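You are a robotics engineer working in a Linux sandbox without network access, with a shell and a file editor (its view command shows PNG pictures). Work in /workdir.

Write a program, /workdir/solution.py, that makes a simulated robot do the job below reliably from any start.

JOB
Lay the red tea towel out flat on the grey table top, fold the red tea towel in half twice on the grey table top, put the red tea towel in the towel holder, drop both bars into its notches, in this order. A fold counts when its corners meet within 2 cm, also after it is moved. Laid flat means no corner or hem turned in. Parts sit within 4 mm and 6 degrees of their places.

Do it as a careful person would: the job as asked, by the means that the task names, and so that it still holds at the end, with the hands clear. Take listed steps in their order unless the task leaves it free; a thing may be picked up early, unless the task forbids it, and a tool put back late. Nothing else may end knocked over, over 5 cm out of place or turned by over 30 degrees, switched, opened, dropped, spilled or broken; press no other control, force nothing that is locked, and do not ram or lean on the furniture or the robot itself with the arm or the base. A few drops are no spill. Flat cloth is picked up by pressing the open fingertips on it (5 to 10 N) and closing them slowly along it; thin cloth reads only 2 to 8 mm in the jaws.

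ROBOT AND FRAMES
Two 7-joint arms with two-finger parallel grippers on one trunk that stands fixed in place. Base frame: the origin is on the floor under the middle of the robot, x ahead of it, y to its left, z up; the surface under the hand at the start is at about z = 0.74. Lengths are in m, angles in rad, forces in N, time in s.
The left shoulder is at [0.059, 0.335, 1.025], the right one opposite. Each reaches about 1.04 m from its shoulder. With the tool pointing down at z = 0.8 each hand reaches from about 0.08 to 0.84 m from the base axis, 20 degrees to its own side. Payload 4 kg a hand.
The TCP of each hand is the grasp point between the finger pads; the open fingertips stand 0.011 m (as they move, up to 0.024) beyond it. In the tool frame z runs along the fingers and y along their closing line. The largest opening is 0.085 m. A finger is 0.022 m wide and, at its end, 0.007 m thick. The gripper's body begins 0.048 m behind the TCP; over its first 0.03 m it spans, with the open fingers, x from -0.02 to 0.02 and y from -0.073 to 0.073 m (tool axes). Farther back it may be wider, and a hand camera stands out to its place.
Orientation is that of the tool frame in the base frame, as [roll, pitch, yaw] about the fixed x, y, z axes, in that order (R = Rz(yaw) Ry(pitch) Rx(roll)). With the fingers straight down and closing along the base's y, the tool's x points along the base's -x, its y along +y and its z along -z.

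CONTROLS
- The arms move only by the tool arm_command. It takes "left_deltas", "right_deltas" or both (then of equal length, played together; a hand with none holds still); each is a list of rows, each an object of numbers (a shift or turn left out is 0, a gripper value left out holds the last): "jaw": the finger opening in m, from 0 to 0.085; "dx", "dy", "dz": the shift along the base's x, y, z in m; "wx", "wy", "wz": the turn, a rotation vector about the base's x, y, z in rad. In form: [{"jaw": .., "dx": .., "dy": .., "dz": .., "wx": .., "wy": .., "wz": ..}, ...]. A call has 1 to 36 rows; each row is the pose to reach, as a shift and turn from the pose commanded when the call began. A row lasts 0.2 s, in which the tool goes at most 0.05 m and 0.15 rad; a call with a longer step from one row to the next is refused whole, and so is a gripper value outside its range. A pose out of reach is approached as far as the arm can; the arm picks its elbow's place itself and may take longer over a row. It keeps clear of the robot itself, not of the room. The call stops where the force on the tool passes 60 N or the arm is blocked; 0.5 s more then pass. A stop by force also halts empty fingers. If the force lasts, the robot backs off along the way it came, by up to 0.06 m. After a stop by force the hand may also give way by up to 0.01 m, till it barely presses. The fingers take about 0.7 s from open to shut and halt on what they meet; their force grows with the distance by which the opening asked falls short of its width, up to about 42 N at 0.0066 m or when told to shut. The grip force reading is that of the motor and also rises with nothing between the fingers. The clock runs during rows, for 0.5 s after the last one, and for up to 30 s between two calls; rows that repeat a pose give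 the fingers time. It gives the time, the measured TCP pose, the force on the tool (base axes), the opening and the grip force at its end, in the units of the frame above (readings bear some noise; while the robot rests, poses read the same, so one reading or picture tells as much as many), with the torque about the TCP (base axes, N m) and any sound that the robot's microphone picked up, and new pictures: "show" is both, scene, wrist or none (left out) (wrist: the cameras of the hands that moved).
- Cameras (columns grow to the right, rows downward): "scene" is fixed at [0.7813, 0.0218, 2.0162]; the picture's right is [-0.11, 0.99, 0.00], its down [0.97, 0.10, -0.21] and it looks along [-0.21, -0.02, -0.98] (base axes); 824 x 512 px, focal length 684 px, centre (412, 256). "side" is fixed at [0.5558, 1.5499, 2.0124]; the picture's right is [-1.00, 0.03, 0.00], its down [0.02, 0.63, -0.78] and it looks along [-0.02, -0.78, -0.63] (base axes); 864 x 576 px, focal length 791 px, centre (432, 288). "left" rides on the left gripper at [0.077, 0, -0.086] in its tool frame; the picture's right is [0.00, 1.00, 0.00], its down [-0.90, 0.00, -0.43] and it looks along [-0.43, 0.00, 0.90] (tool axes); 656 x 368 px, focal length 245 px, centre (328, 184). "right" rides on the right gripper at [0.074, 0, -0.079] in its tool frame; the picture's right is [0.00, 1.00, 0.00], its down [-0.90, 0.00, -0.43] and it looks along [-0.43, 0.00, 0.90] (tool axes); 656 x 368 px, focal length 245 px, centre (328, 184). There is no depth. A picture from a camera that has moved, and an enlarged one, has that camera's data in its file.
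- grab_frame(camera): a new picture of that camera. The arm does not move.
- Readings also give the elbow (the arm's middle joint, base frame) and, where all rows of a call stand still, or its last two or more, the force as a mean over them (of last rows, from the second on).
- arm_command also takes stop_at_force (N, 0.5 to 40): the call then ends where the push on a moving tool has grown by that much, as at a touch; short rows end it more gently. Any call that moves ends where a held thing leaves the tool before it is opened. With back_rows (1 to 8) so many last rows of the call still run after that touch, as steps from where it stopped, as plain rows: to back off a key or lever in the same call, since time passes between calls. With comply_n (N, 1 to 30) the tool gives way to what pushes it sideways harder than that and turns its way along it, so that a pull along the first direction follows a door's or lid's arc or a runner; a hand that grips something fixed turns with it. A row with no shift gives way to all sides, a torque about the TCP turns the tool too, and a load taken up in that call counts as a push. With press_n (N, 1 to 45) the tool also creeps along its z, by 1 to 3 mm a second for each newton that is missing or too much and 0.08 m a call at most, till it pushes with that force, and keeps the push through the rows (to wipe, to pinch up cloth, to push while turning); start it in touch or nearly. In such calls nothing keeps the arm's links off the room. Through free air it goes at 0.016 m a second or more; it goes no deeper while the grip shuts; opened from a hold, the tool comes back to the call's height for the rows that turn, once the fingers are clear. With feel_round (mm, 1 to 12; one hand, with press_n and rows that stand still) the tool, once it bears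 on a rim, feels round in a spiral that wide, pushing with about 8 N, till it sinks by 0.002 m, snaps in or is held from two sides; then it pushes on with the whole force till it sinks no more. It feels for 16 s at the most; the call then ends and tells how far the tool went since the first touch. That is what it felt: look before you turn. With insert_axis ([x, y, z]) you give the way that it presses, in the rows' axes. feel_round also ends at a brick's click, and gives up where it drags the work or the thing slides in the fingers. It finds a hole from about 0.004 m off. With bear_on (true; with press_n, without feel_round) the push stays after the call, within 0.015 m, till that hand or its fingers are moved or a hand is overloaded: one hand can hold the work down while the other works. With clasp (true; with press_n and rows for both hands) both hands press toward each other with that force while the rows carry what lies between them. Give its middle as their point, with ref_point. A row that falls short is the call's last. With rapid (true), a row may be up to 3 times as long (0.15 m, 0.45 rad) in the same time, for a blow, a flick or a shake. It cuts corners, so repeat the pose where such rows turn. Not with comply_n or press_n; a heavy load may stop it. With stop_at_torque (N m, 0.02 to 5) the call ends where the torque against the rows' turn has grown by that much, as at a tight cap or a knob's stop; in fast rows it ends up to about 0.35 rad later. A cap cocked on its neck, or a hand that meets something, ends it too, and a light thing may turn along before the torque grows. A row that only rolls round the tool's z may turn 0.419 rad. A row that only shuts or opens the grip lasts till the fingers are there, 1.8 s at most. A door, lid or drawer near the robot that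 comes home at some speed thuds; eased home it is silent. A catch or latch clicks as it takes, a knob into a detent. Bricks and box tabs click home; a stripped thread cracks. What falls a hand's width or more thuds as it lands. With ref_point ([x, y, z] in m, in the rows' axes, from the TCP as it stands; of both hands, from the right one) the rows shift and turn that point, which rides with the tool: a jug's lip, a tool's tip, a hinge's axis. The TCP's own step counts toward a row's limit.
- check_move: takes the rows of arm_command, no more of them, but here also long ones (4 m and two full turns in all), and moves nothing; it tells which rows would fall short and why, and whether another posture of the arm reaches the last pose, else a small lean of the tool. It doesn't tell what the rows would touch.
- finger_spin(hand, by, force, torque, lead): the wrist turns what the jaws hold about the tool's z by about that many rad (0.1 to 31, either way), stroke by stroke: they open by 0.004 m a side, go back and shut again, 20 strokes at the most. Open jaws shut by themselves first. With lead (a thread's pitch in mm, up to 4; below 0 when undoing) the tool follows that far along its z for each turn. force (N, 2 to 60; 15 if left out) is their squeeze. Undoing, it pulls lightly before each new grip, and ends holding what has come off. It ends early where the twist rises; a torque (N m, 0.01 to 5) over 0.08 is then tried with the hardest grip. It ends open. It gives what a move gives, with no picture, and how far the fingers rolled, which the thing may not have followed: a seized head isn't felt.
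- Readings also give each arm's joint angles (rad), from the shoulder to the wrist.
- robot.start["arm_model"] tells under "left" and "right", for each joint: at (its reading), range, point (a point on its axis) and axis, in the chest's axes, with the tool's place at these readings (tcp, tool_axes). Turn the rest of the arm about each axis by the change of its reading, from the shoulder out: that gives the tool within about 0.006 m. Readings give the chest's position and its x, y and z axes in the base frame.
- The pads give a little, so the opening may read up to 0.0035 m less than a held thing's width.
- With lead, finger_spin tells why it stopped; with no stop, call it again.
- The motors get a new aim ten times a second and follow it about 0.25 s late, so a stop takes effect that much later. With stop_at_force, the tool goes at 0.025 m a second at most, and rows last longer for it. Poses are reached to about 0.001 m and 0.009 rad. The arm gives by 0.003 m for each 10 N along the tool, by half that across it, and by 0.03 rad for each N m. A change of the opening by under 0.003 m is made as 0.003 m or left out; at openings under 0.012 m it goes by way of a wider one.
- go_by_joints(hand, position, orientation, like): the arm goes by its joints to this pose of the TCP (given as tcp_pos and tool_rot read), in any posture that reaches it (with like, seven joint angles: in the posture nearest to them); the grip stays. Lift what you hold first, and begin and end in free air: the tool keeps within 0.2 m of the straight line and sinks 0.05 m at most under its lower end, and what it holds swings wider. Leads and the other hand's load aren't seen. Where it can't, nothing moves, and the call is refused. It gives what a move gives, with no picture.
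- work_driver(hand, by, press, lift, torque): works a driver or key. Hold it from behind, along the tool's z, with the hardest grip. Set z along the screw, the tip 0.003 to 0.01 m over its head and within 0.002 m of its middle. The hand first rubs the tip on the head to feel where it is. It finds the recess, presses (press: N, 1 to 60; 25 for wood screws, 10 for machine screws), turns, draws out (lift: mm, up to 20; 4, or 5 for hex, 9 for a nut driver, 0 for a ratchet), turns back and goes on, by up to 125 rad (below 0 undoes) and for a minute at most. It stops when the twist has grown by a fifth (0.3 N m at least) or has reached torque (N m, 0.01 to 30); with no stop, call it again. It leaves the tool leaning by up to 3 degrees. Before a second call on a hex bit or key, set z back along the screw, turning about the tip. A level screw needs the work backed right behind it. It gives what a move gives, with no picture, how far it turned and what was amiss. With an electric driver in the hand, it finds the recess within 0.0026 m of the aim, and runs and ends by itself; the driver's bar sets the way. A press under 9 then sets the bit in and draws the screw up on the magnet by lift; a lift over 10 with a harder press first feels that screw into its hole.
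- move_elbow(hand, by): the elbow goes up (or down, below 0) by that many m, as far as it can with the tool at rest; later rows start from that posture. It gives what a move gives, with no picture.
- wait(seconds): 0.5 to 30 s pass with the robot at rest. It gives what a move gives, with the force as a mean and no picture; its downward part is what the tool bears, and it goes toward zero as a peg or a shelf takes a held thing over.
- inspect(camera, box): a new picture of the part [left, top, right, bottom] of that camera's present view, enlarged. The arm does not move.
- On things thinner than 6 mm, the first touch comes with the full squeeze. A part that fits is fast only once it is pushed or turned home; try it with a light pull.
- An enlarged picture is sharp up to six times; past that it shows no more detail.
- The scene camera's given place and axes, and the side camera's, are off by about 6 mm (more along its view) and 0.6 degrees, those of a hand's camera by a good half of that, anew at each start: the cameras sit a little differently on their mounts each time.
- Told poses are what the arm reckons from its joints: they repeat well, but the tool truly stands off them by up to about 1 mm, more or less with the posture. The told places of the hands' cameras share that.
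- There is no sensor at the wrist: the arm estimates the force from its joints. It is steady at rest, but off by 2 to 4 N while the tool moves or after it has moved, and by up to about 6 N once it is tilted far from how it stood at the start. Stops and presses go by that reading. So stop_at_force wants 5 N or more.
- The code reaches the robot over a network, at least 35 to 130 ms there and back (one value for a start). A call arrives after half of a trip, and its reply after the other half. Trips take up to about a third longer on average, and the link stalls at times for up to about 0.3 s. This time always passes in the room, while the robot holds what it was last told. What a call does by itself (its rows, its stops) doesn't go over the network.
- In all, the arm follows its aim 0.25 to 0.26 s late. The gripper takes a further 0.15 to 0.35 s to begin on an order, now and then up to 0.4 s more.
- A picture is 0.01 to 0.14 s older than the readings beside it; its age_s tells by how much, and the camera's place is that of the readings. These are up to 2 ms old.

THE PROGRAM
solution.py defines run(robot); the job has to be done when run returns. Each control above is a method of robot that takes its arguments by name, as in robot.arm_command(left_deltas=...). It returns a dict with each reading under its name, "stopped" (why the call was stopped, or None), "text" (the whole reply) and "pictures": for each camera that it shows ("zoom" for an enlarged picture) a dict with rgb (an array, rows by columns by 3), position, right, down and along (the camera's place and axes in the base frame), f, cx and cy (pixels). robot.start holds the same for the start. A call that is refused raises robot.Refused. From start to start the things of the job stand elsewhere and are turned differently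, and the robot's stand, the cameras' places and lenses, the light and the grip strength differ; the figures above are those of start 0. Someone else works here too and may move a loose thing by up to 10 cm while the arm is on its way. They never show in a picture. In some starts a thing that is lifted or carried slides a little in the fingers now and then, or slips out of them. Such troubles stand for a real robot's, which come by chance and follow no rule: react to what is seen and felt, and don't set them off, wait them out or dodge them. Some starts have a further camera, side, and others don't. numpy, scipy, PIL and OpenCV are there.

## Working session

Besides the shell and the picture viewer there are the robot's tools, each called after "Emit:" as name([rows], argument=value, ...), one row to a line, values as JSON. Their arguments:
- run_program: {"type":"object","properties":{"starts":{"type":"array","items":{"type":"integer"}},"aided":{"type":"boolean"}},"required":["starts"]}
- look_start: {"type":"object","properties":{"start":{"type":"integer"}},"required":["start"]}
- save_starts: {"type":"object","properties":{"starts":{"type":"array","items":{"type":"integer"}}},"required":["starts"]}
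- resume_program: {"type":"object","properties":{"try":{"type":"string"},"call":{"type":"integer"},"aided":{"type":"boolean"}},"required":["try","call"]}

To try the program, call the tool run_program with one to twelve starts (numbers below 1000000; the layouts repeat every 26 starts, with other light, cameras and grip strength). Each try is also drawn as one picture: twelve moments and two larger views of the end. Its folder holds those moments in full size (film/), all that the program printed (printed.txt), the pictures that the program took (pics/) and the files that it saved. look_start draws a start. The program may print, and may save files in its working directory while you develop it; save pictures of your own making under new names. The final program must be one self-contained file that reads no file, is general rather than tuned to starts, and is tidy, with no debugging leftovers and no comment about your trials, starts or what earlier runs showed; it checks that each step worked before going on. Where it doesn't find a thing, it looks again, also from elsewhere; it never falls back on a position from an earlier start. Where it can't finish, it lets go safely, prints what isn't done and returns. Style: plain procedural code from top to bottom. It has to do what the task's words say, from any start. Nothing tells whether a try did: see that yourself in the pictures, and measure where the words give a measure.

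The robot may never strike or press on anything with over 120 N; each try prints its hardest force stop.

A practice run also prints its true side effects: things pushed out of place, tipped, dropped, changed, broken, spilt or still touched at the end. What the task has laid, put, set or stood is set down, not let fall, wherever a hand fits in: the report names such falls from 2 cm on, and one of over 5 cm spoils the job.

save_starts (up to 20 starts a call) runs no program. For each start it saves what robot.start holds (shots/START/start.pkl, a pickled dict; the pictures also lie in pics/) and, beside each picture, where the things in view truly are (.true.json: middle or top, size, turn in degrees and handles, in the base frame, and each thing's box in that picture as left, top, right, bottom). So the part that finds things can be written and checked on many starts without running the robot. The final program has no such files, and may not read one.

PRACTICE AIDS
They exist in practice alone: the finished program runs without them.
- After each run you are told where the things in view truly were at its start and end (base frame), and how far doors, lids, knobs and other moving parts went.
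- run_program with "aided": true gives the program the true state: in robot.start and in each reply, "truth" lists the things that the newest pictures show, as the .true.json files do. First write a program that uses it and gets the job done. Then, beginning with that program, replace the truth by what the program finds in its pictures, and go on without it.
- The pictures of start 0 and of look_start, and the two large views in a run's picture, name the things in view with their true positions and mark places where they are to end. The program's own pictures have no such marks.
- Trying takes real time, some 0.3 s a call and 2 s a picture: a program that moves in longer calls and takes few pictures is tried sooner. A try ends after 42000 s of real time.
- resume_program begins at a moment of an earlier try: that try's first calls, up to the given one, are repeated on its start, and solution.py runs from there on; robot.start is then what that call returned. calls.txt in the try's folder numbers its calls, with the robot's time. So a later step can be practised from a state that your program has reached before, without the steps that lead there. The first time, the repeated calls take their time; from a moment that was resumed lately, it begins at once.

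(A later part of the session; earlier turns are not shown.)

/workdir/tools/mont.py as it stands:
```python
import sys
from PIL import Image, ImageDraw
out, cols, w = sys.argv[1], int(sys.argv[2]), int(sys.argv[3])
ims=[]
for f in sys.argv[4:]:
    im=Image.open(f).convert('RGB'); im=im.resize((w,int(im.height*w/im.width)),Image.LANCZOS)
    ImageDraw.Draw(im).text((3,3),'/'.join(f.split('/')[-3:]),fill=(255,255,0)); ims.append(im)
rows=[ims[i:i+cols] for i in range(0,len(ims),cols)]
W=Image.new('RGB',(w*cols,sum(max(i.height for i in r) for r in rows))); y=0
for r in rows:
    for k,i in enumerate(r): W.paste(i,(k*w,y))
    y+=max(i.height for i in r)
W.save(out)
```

```bash
cd /workdir && cat tools/last.sh; bash tools/last.sh 5 400 '^(leans|   tight)'; ls runs/064_start13
```

```text
cd /workdir; date; d=$(ls -td runs/0* | head -1); echo $d; tail -n +4 $d/log.txt | grep -v -E "${3:-^   tight}" | cut -c1-200; python3 tools/mont.py /tmp/m.jpg ${1:-4} ${2:-450} $d/v*.jpg
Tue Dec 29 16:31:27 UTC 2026
runs/064_start13
box [0.456, 0.19] 90.0 0.4936 0.1783 0.0079 0.0062 [0.001, 0.008, 0.003, 0.004] [0.501, 0.19] free 1.0
   elbow left 0.414 -0.4436 -0.431 3.2 None
[shut] t=213.4 real=78 l:[0.524, -0.03, 0.742] y225 w=0.0024 F=[-0.1, -1.3, 6.8] r:[0.39, -0.386, 0.99] y180 w=0.0852 F=[-2.4, 1.1, -0.3]
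       [[0.371, 0.434, 0.754], [0.375, 0.428, 0.751], [0.38, -0.062, 0.741], [0.38, -0.058, 0.743]] 0.49 0.754 
   elbow right -0.293 0.3311 0.344 2.5 None
[tent] t=223.0 real=230 l:[0.501, -0.011, 0.815] y210 w=0.0024 F=[-1.7, 0.1, -0.5] r:[0.443, -0.056, 0.798] y208 w=0.0501 F=[-1.7, 1.2, 3.1]
       [[0.368, 0.427, 0.754], [0.373, 0.422, 0.751], [0.394, -0.069, 0.741], [0.395, -0.065, 0.743]] 0.47 0.825 
[under] t=224.8 real=267 l:[0.501, -0.011, 0.815] y210 w=0.0024 F=[-1.8, 0.1, -0.4] r:[0.449, -0.013, 0.77] y208 w=0.0501 F=[-3.3, -1.5, 1.0]
       [[0.368, 0.427, 0.754], [0.373, 0.422, 0.751], [0.393, -0.069, 0.741], [0.41, -0.063, 0.745]] 0.47 0.825 
[slid] t=226.7 real=305 l:[0.524, -0.015, 0.779] y180 w=0.0024 F=[-0.9, 0.1, -0.7] r:[0.393, -0.016, 0.774] y180 w=0.0201 F=[-1.2, 0.3, 1.3]
       [[0.368, 0.427, 0.754], [0.373, 0.422, 0.751], [0.393, -0.069, 0.741], [0.4, -0.063, 0.745]] 0.49 0.79 
[K] t=229.3 real=352 l:[0.524, -0.016, 0.78] y180 w=0.0024 F=[-1.0, -0.4, -0.6] r:[0.393, -0.016, 0.774] y180 w=0.0 F=[-1.2, 0.2, 1.4]
       [[0.368, 0.427, 0.754], [0.373, 0.422, 0.751], [0.393, -0.069, 0.741], [0.4, -0.063, 0.745]] 0.49 0.791 
TROUBLE the right hand is empty
calls.txt
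film
film.png
joints.pkl
log.txt
pics
printed.txt
solution.py
v01_E.jpg
v02_tentr.jpg
v02_tentr.pkl
v03_tent.jpg
v04_underr.jpg
v04_underr.pkl
v05_under.jpg
v06_slidr.jpg
v06_slidr.pkl
v07_slid.jpg
v08_Kr.jpg
v08_Kr.pkl
```

View /tmp/m.jpg

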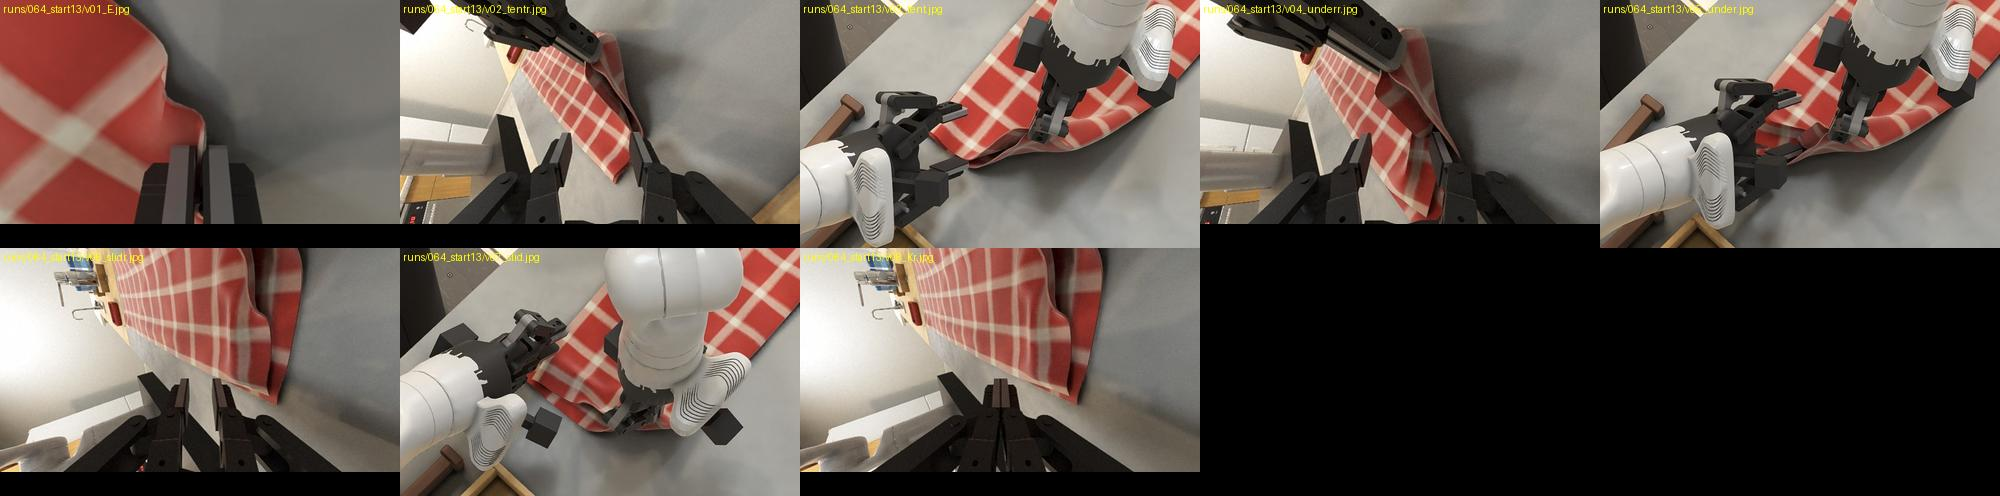

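```bash
cd /workdir && python3 tools/mont.py /tmp/m.jpg 2 820 runs/064_start13/v0[2-7]*.jpg
```

```text
(no output)
```

View /tmp/m.jpg

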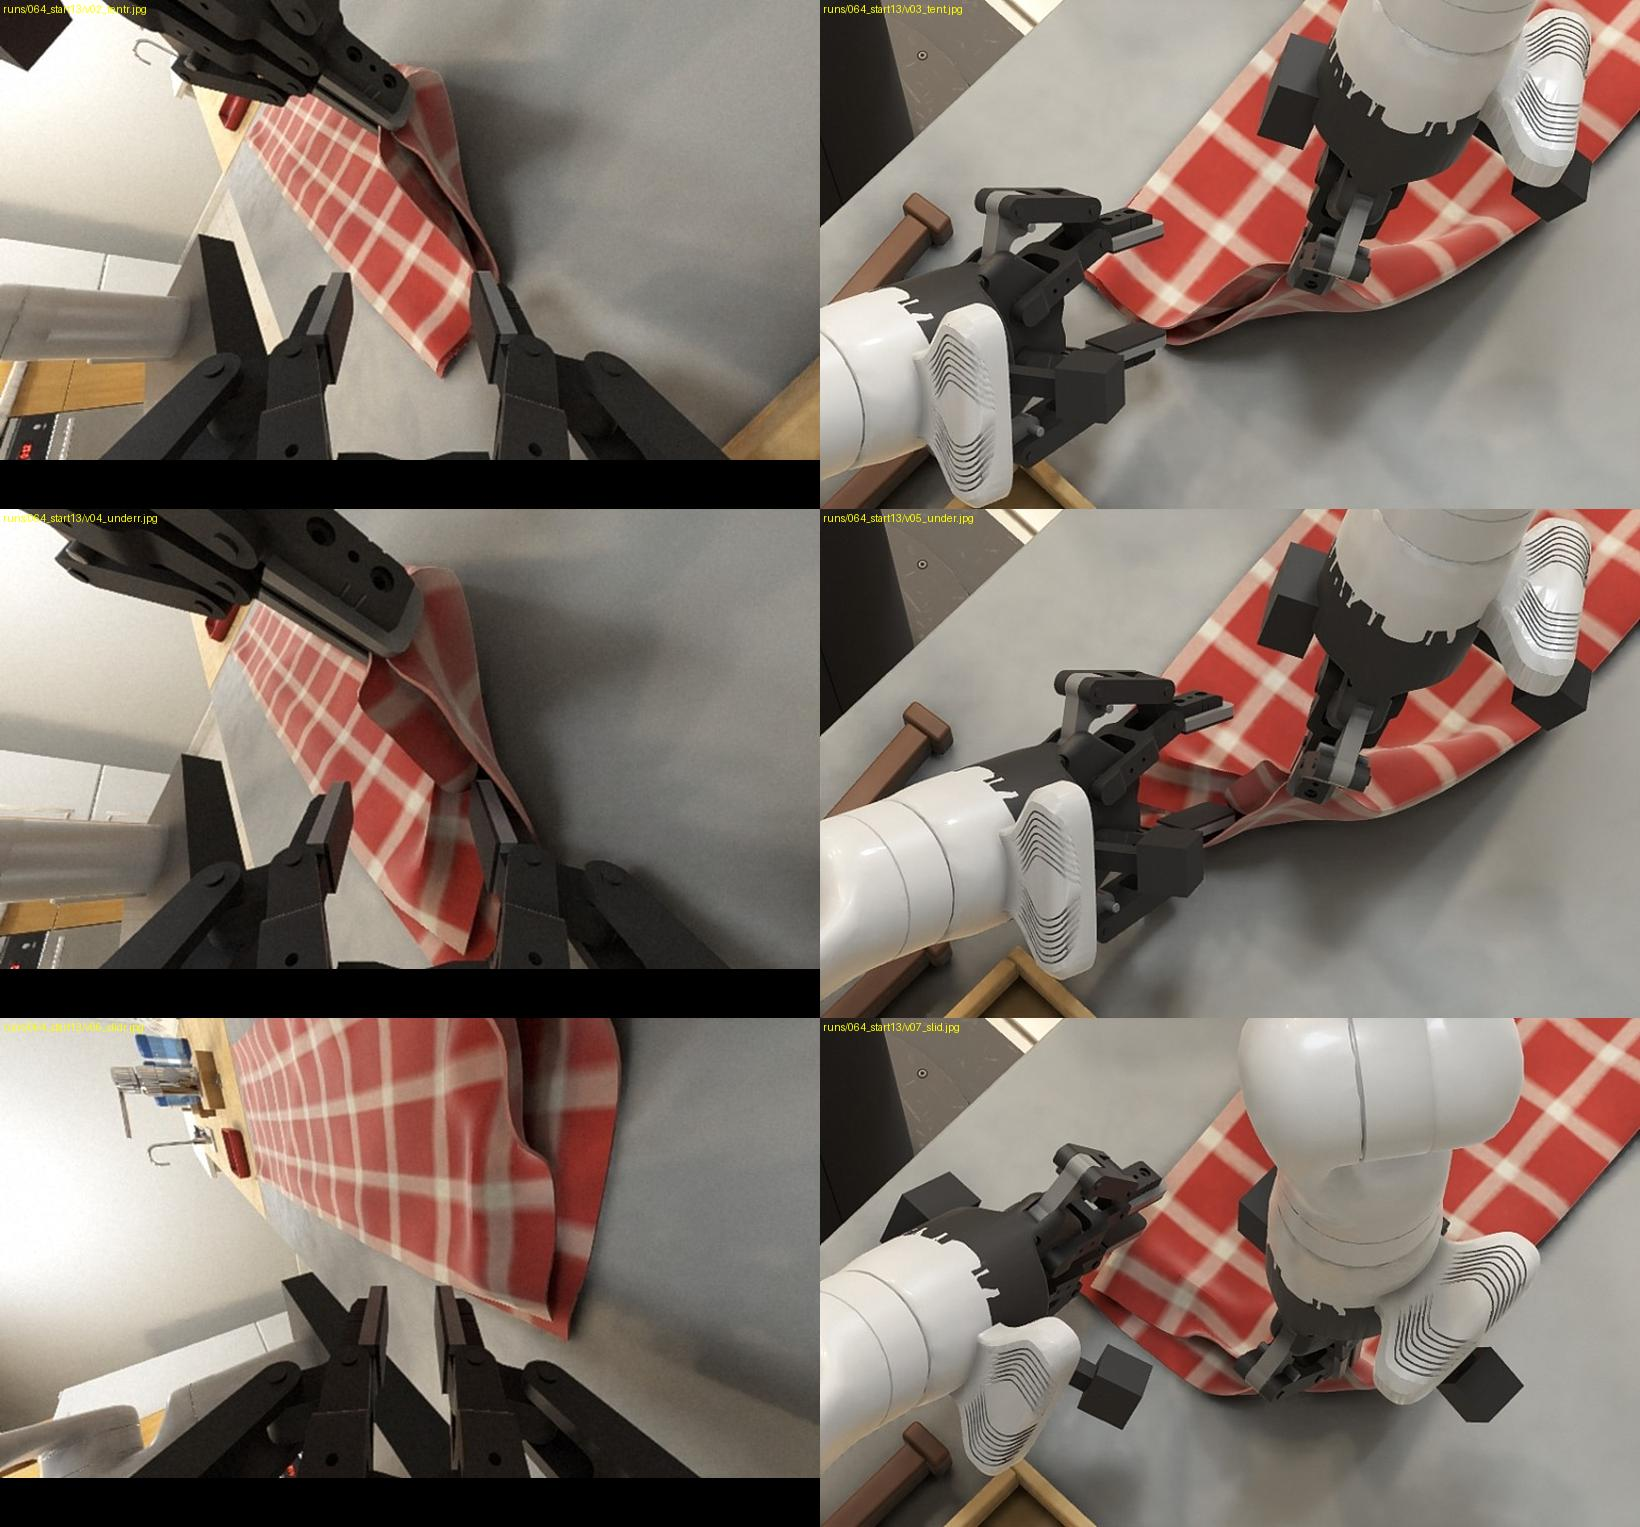

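```bash
cd /workdir
cat runs/061_start13/log.txt | tail -n +4 | grep -v tight | cut -c1-190 | head -40; echo; cat runs/062_start13/log.txt | tail -n +4 | grep -v tight | cut -c1-190 | head -14; ls runs/061_start13/*.jpg runs/062_start13/*.jpg; sed -n 1,60p tools/exp_062.py | grep -n -A22 'def raise_end' ; cat runs/064_start13/calls.txt | tail -22 | cut -c1-120
```

```text
box [0.456, 0.19] 90.0 0.4936 0.1783 0.0079 0.0062 [0.001, 0.008, 0.003, 0.004] [0.501, 0.19] free 1.0
[shut] t=209.5 real=125 l:[0.523, -0.029, 0.743] y45 w=0.0024 F=[1.9, -1.5, 5.9] r:[0.389, -0.385, 0.99] y180 w=0.0852 F=[-2.1, 1.1, 0.5]
       [[0.369, 0.43, 0.754], [0.374, 0.425, 0.751], [0.382, -0.064, 0.741], [0.382, -0.059, 0.743]] 0.49 0.754 
[flag] t=214.1 real=230 l:[0.472, 0.102, 1.05] y90 w=0.0024 F=[0.4, 0.8, -1.3] r:[0.389, -0.385, 0.99] y180 w=0.0852 F=[-2.3, 0.9, 0.5]
       [[0.365, 0.383, 0.754], [0.37, 0.379, 0.751], [0.552, 0.079, 0.916], [0.535, 0.054, 0.922]] 0.26 1.063 
[before] t=218.7 real=333 l:[0.472, 0.102, 1.05] y90 w=0.0024 F=[-0.5, 0.8, -0.6] r:[0.543, 0.008, 0.944] y90 w=0.0699 F=[-3.4, -1.3, 0.1]
       [[0.365, 0.383, 0.754], [0.37, 0.379, 0.751], [0.554, 0.082, 0.918], [0.536, 0.052, 0.922]] 0.26 1.063 
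[K] t=239.0 real=647 l:[0.472, 0.102, 1.05] y90 w=0.0024 F=[0.4, 1.1, -0.8] r:[0.545, 0.096, 0.934] y90 w=0.0033 F=[-2.2, -1.3, 2.5]
       [[0.365, 0.379, 0.754], [0.37, 0.374, 0.751], [0.546, 0.099, 0.935], [0.546, 0.088, 0.932]] 0.25 1.063 
[level] t=243.5 real=686 l:[0.38, 0.111, 1.28] y90 w=0.0024 F=[-2.2, -0.9, -0.5] r:[0.38, -0.026, 1.28] y90 w=0.0033 F=[-2.1, 1.2, -1.0]
       [[0.396, -0.026, 0.806], [0.404, 0.025, 0.797], [0.382, -0.023, 1.277], [0.381, -0.03, 1.285]] 0.05 1.3 
span 0.1377 [0.052, 0.011, 0.479, 0.483, 0.471, 0.492]
[over] t=246.4 real=710 l:[0.239, 0.112, 1.071] y90 w=0.0024 F=[-1.2, -3.6, 0.5] r:[0.24, -0.026, 1.071] y90 w=0.0033 F=[-3.0, 2.5, 1.6]
       [[0.236, -0.032, 0.597], [0.244, 0.022, 0.587], [0.241, -0.023, 1.068], [0.24, -0.029, 1.076]] 0.05 1.091 
[drawn] t=251.8 real=753 l:[0.801, 0.112, 0.988] y90 w=0.0024 F=[-0.1, -1.1, -1.1] r:[0.8, -0.026, 0.989] y90 w=0.0033 F=[-1.5, 1.7, -0.5]
       [[0.513, -0.055, 0.746], [0.501, -0.008, 0.751], [0.802, -0.024, 0.986], [0.799, -0.031, 0.994]] 0.33 1.008 
[0.049, 0.011, 0.379, 0.382, 0.377, 0.385]
goal [0.51, 0.053] -0.0356
[half] t=254.7 real=780 l:[0.631, 0.118, 0.861] y86 w=0.0024 F=[-1.8, -1.7, 0.5] r:[0.626, -0.02, 0.861] y89 w=0.0033 F=[-1.8, 0.5, 0.3]
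       [[0.513, -0.055, 0.746], [0.501, -0.008, 0.751], [0.628, -0.018, 0.858], [0.626, -0.024, 0.866]] 0.29 0.881 
   elbow left 0.337 0.1354 0.103 1.8 None
   elbow left 0.337 -0.0588 -0.054 2.9 None
   elbow left 0.337 -0.2438 -0.272 4.3 None
   elbow left 0.337 -0.419 -0.438 5.7 None
   elbow left 0.337 -0.5847 -0.595 7.0 None
   elbow left 0.337 -0.7432 -0.742 8.3 None
   elbow left 0.337 -0.8974 -0.887 9.6 None
[landed] t=266.8 real=871 l:[0.534, 0.122, 0.758] y81 w=0.0024 F=[0.5, -0.6, 1.0] r:[0.53, -0.016, 0.758] y93 w=0.0033 F=[0.7, 1.4, -0.8]
       [[0.511, -0.055, 0.746], [0.499, -0.008, 0.751], [0.532, -0.014, 0.756], [0.528, -0.02, 0.763]] 0.28 0.776 
[0.049, 0.01, 0.042, 0.034, 0.047, 0.034]
[free] t=270.4 real=897 l:[0.505, 0.123, 0.86] y81 w=0.0252 F=[-0.9, -0.6, 0.3] r:[0.5, -0.015, 0.86] y92 w=0.0252 F=[-1.2, 0.1, -0.1]
       [[0.51, -0.056, 0.747], [0.496, -0.01, 0.75], [0.521, -0.018, 0.76], [0.511, -0.017, 0.756]] 0.27 0.767 
[0.048, 0.011, 0.04, 0.028, 0.042, 0.018]
   elbow left -0.66 -0.7918 -0.777 3.1 None
gaps [0.048, 0.011, 0.04, 0.028, 0.042, 0.018]
box [0.621, 0.05] 2.8 0.2522 0.1904 0.0118 0.0042 [0.012, 0.004, 0.008, 0.006] [0.258, 0.198] free 1.0
[stack] t=282.4 real=920 l:[0.39, 0.483, 0.99] y180 w=0.0252 F=[-0.5, 0.7, -0.1] r:[0.624, 0.029, 0.95] y268 w=0.0852 F=[-1.0, 1.4, -1.4]
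       [[0.51, -0.056, 0.747], [0.496, -0.01, 0.75], [0.521, -0.018, 0.76], [0.511, -0.017, 0.756]] 0.27 0.767 

box [0.456, 0.19] 90.0 0.4936 0.1783 0.0079 0.0062 [0.001, 0.008, 0.003, 0.004] [0.501, 0.19] free 1.0
   elbow left 0.414 -0.4436 -0.436 3.1 None
[shut] t=214.0 real=58 l:[0.525, -0.03, 0.743] y225 w=0.0024 F=[2.2, -1.2, 6.1] r:[0.39, -0.386, 0.991] y180 w=0.0852 F=[-2.4, 1.7, -1.1]
       [[0.37, 0.433, 0.754], [0.375, 0.428, 0.751], [0.38, -0.063, 0.741], [0.38, -0.058, 0.743]] 0.49 0.754 
[flag] t=218.4 real=96 l:[0.482, 0.062, 1.0] y180 w=0.0024 F=[-0.6, 0.8, -0.8] r:[0.39, -0.386, 0.991] y180 w=0.0852 F=[-2.3, 1.8, -0.9]
       [[0.368, 0.369, 0.754], [0.374, 0.364, 0.751], [0.44, 0.027, 0.848], [0.433, 0.052, 0.863]] 0.31 1.012 
course 0.5192 0.1534 [-0.312, -0.179, -0.933]
   elbow right -0.358 0.5226 0.457 2.9 None
   winding right 6.8045 4.3416
[before] t=228.8 real=192 l:[0.482, 0.062, 1.0] y180 w=0.0024 F=[0.2, -0.8, 0.2] r:[0.421, -0.008, 0.891] y249 w=0.0699 F=[-2.7, -0.5, 1.1]
       [[0.368, 0.369, 0.754], [0.374, 0.364, 0.751], [0.438, 0.023, 0.849], [0.43, 0.048, 0.864]] 0.31 1.011 
   winding right 6.8255 4.3395
   winding right 6.825 4.3405
[K] t=234.3 real=258 l:[0.482, 0.062, 1.0] y180 w=0.0024 F=[-0.5, -0.7, 0.3] r:[0.449, 0.063, 0.863] y249 w=0.0 F=[-3.1, -0.8, 1.9]
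runs/061_start13/v01_E.jpg
runs/061_start13/v02_flag.jpg
runs/061_start13/v03_beforel.jpg
runs/061_start13/v04_beforer.jpg
runs/061_start13/v05_inl.jpg
runs/061_start13/v06_inr.jpg
runs/061_start13/v07_Kl.jpg
runs/061_start13/v08_Kr.jpg
runs/061_start13/v09_levell.jpg
runs/061_start13/v10_levelr.jpg
runs/061_start13/v11_drawnl.jpg
runs/061_start13/v12_drawnr.jpg
runs/061_start13/v13_halfl.jpg
runs/061_start13/v14_halfr.jpg
runs/061_start13/v15_landedl.jpg
runs/061_start13/v16_landedr.jpg
runs/061_start13/v17_stack.jpg
runs/062_start13/v01_E.jpg
runs/062_start13/v02_flag.jpg
runs/062_start13/v03_flag.jpg
runs/062_start13/v04_flag.jpg
runs/062_start13/v05_beforer.jpg
runs/062_start13/v06_inr.jpg
runs/062_start13/v07_Kr.jpg
runs/062_start13/v08_levell.jpg
runs/062_start13/v09_levelr.jpg
11:def raise_end(strip):
12-    way, out, view = strip["way"], -across(strip["way"]), strip["view"]
13-    point = strip["middle"] + out * (strip["breadth"] / 2 - 0.03)
14-    point = point - way * (edge_from(view, point, -way, 0.012) - 0.03)
15-    corner = point - 0.03 * way + out * edge_from(view, point, out, 0.012)
16-    inward = unit(way - out)
17-    move({"right": park("right", corner[1])})
18-    for depth in (0.04, 0.046, 0.052):
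19-        pinch({"left": (corner, inward, depth, heading(inward) + math.pi / 2)}); jw('left','E')
20-        if lifts(["left"]):
21-            break
22-    else:
23-        raise Retry("no E")
24-    spot = S["left"]["tip"][:2]
25-    move({"left": [{"tip": at(spot + [-0.01, 0.025], 0.14), "lean": (0.0, 0.0)}, {"tip": at(spot + [P['fx'], P['fy']], P['fh']), "yaw": P['fyaw']}]}, speed=0.15, hold=2)
26-    st("flag")
27-def flag_truth():
28-    c=tc(); tip=S['left']['tip']; k=c[np.argsort(np.linalg.norm(c-tip,axis=1))[:2]]; return k.mean(0)
29-def see_flag():
30-    top = S["left"]["tip"]
31-    for x in (-0.07, 0.07):
32-        p=look({"right": {"tip": top + [x, -0.19, -0.03], "yaw": 1.5 * math.pi, "lean": (0.0, 0.6), "jaw": 0.085}})["right"]
33-        if not P.get('fake'): keep('flag',p['rgb']); dump('flag',p)
63 196.0 s arm_command
64 198.1 s arm_command
65 201.6 s arm_command
66 204.8 s go_by_joints
67 210.2 s arm_command
68 213.4 s arm_command
69 213.5 s inspect
70 214.9 s arm_command
71 218.2 s arm_command
72 220.7 s go_by_joints
73 223.0 s arm_command
74 223.1 s grab_frame
75 223.2 s grab_frame
76 223.3 s inspect
77 224.8 s arm_command
78 224.9 s grab_frame
79 225.0 s inspect
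80 226.7 s arm_command
81 226.8 s grab_frame
82 226.9 s inspect
83 229.3 s arm_command
84 229.4 s grab_frame
```

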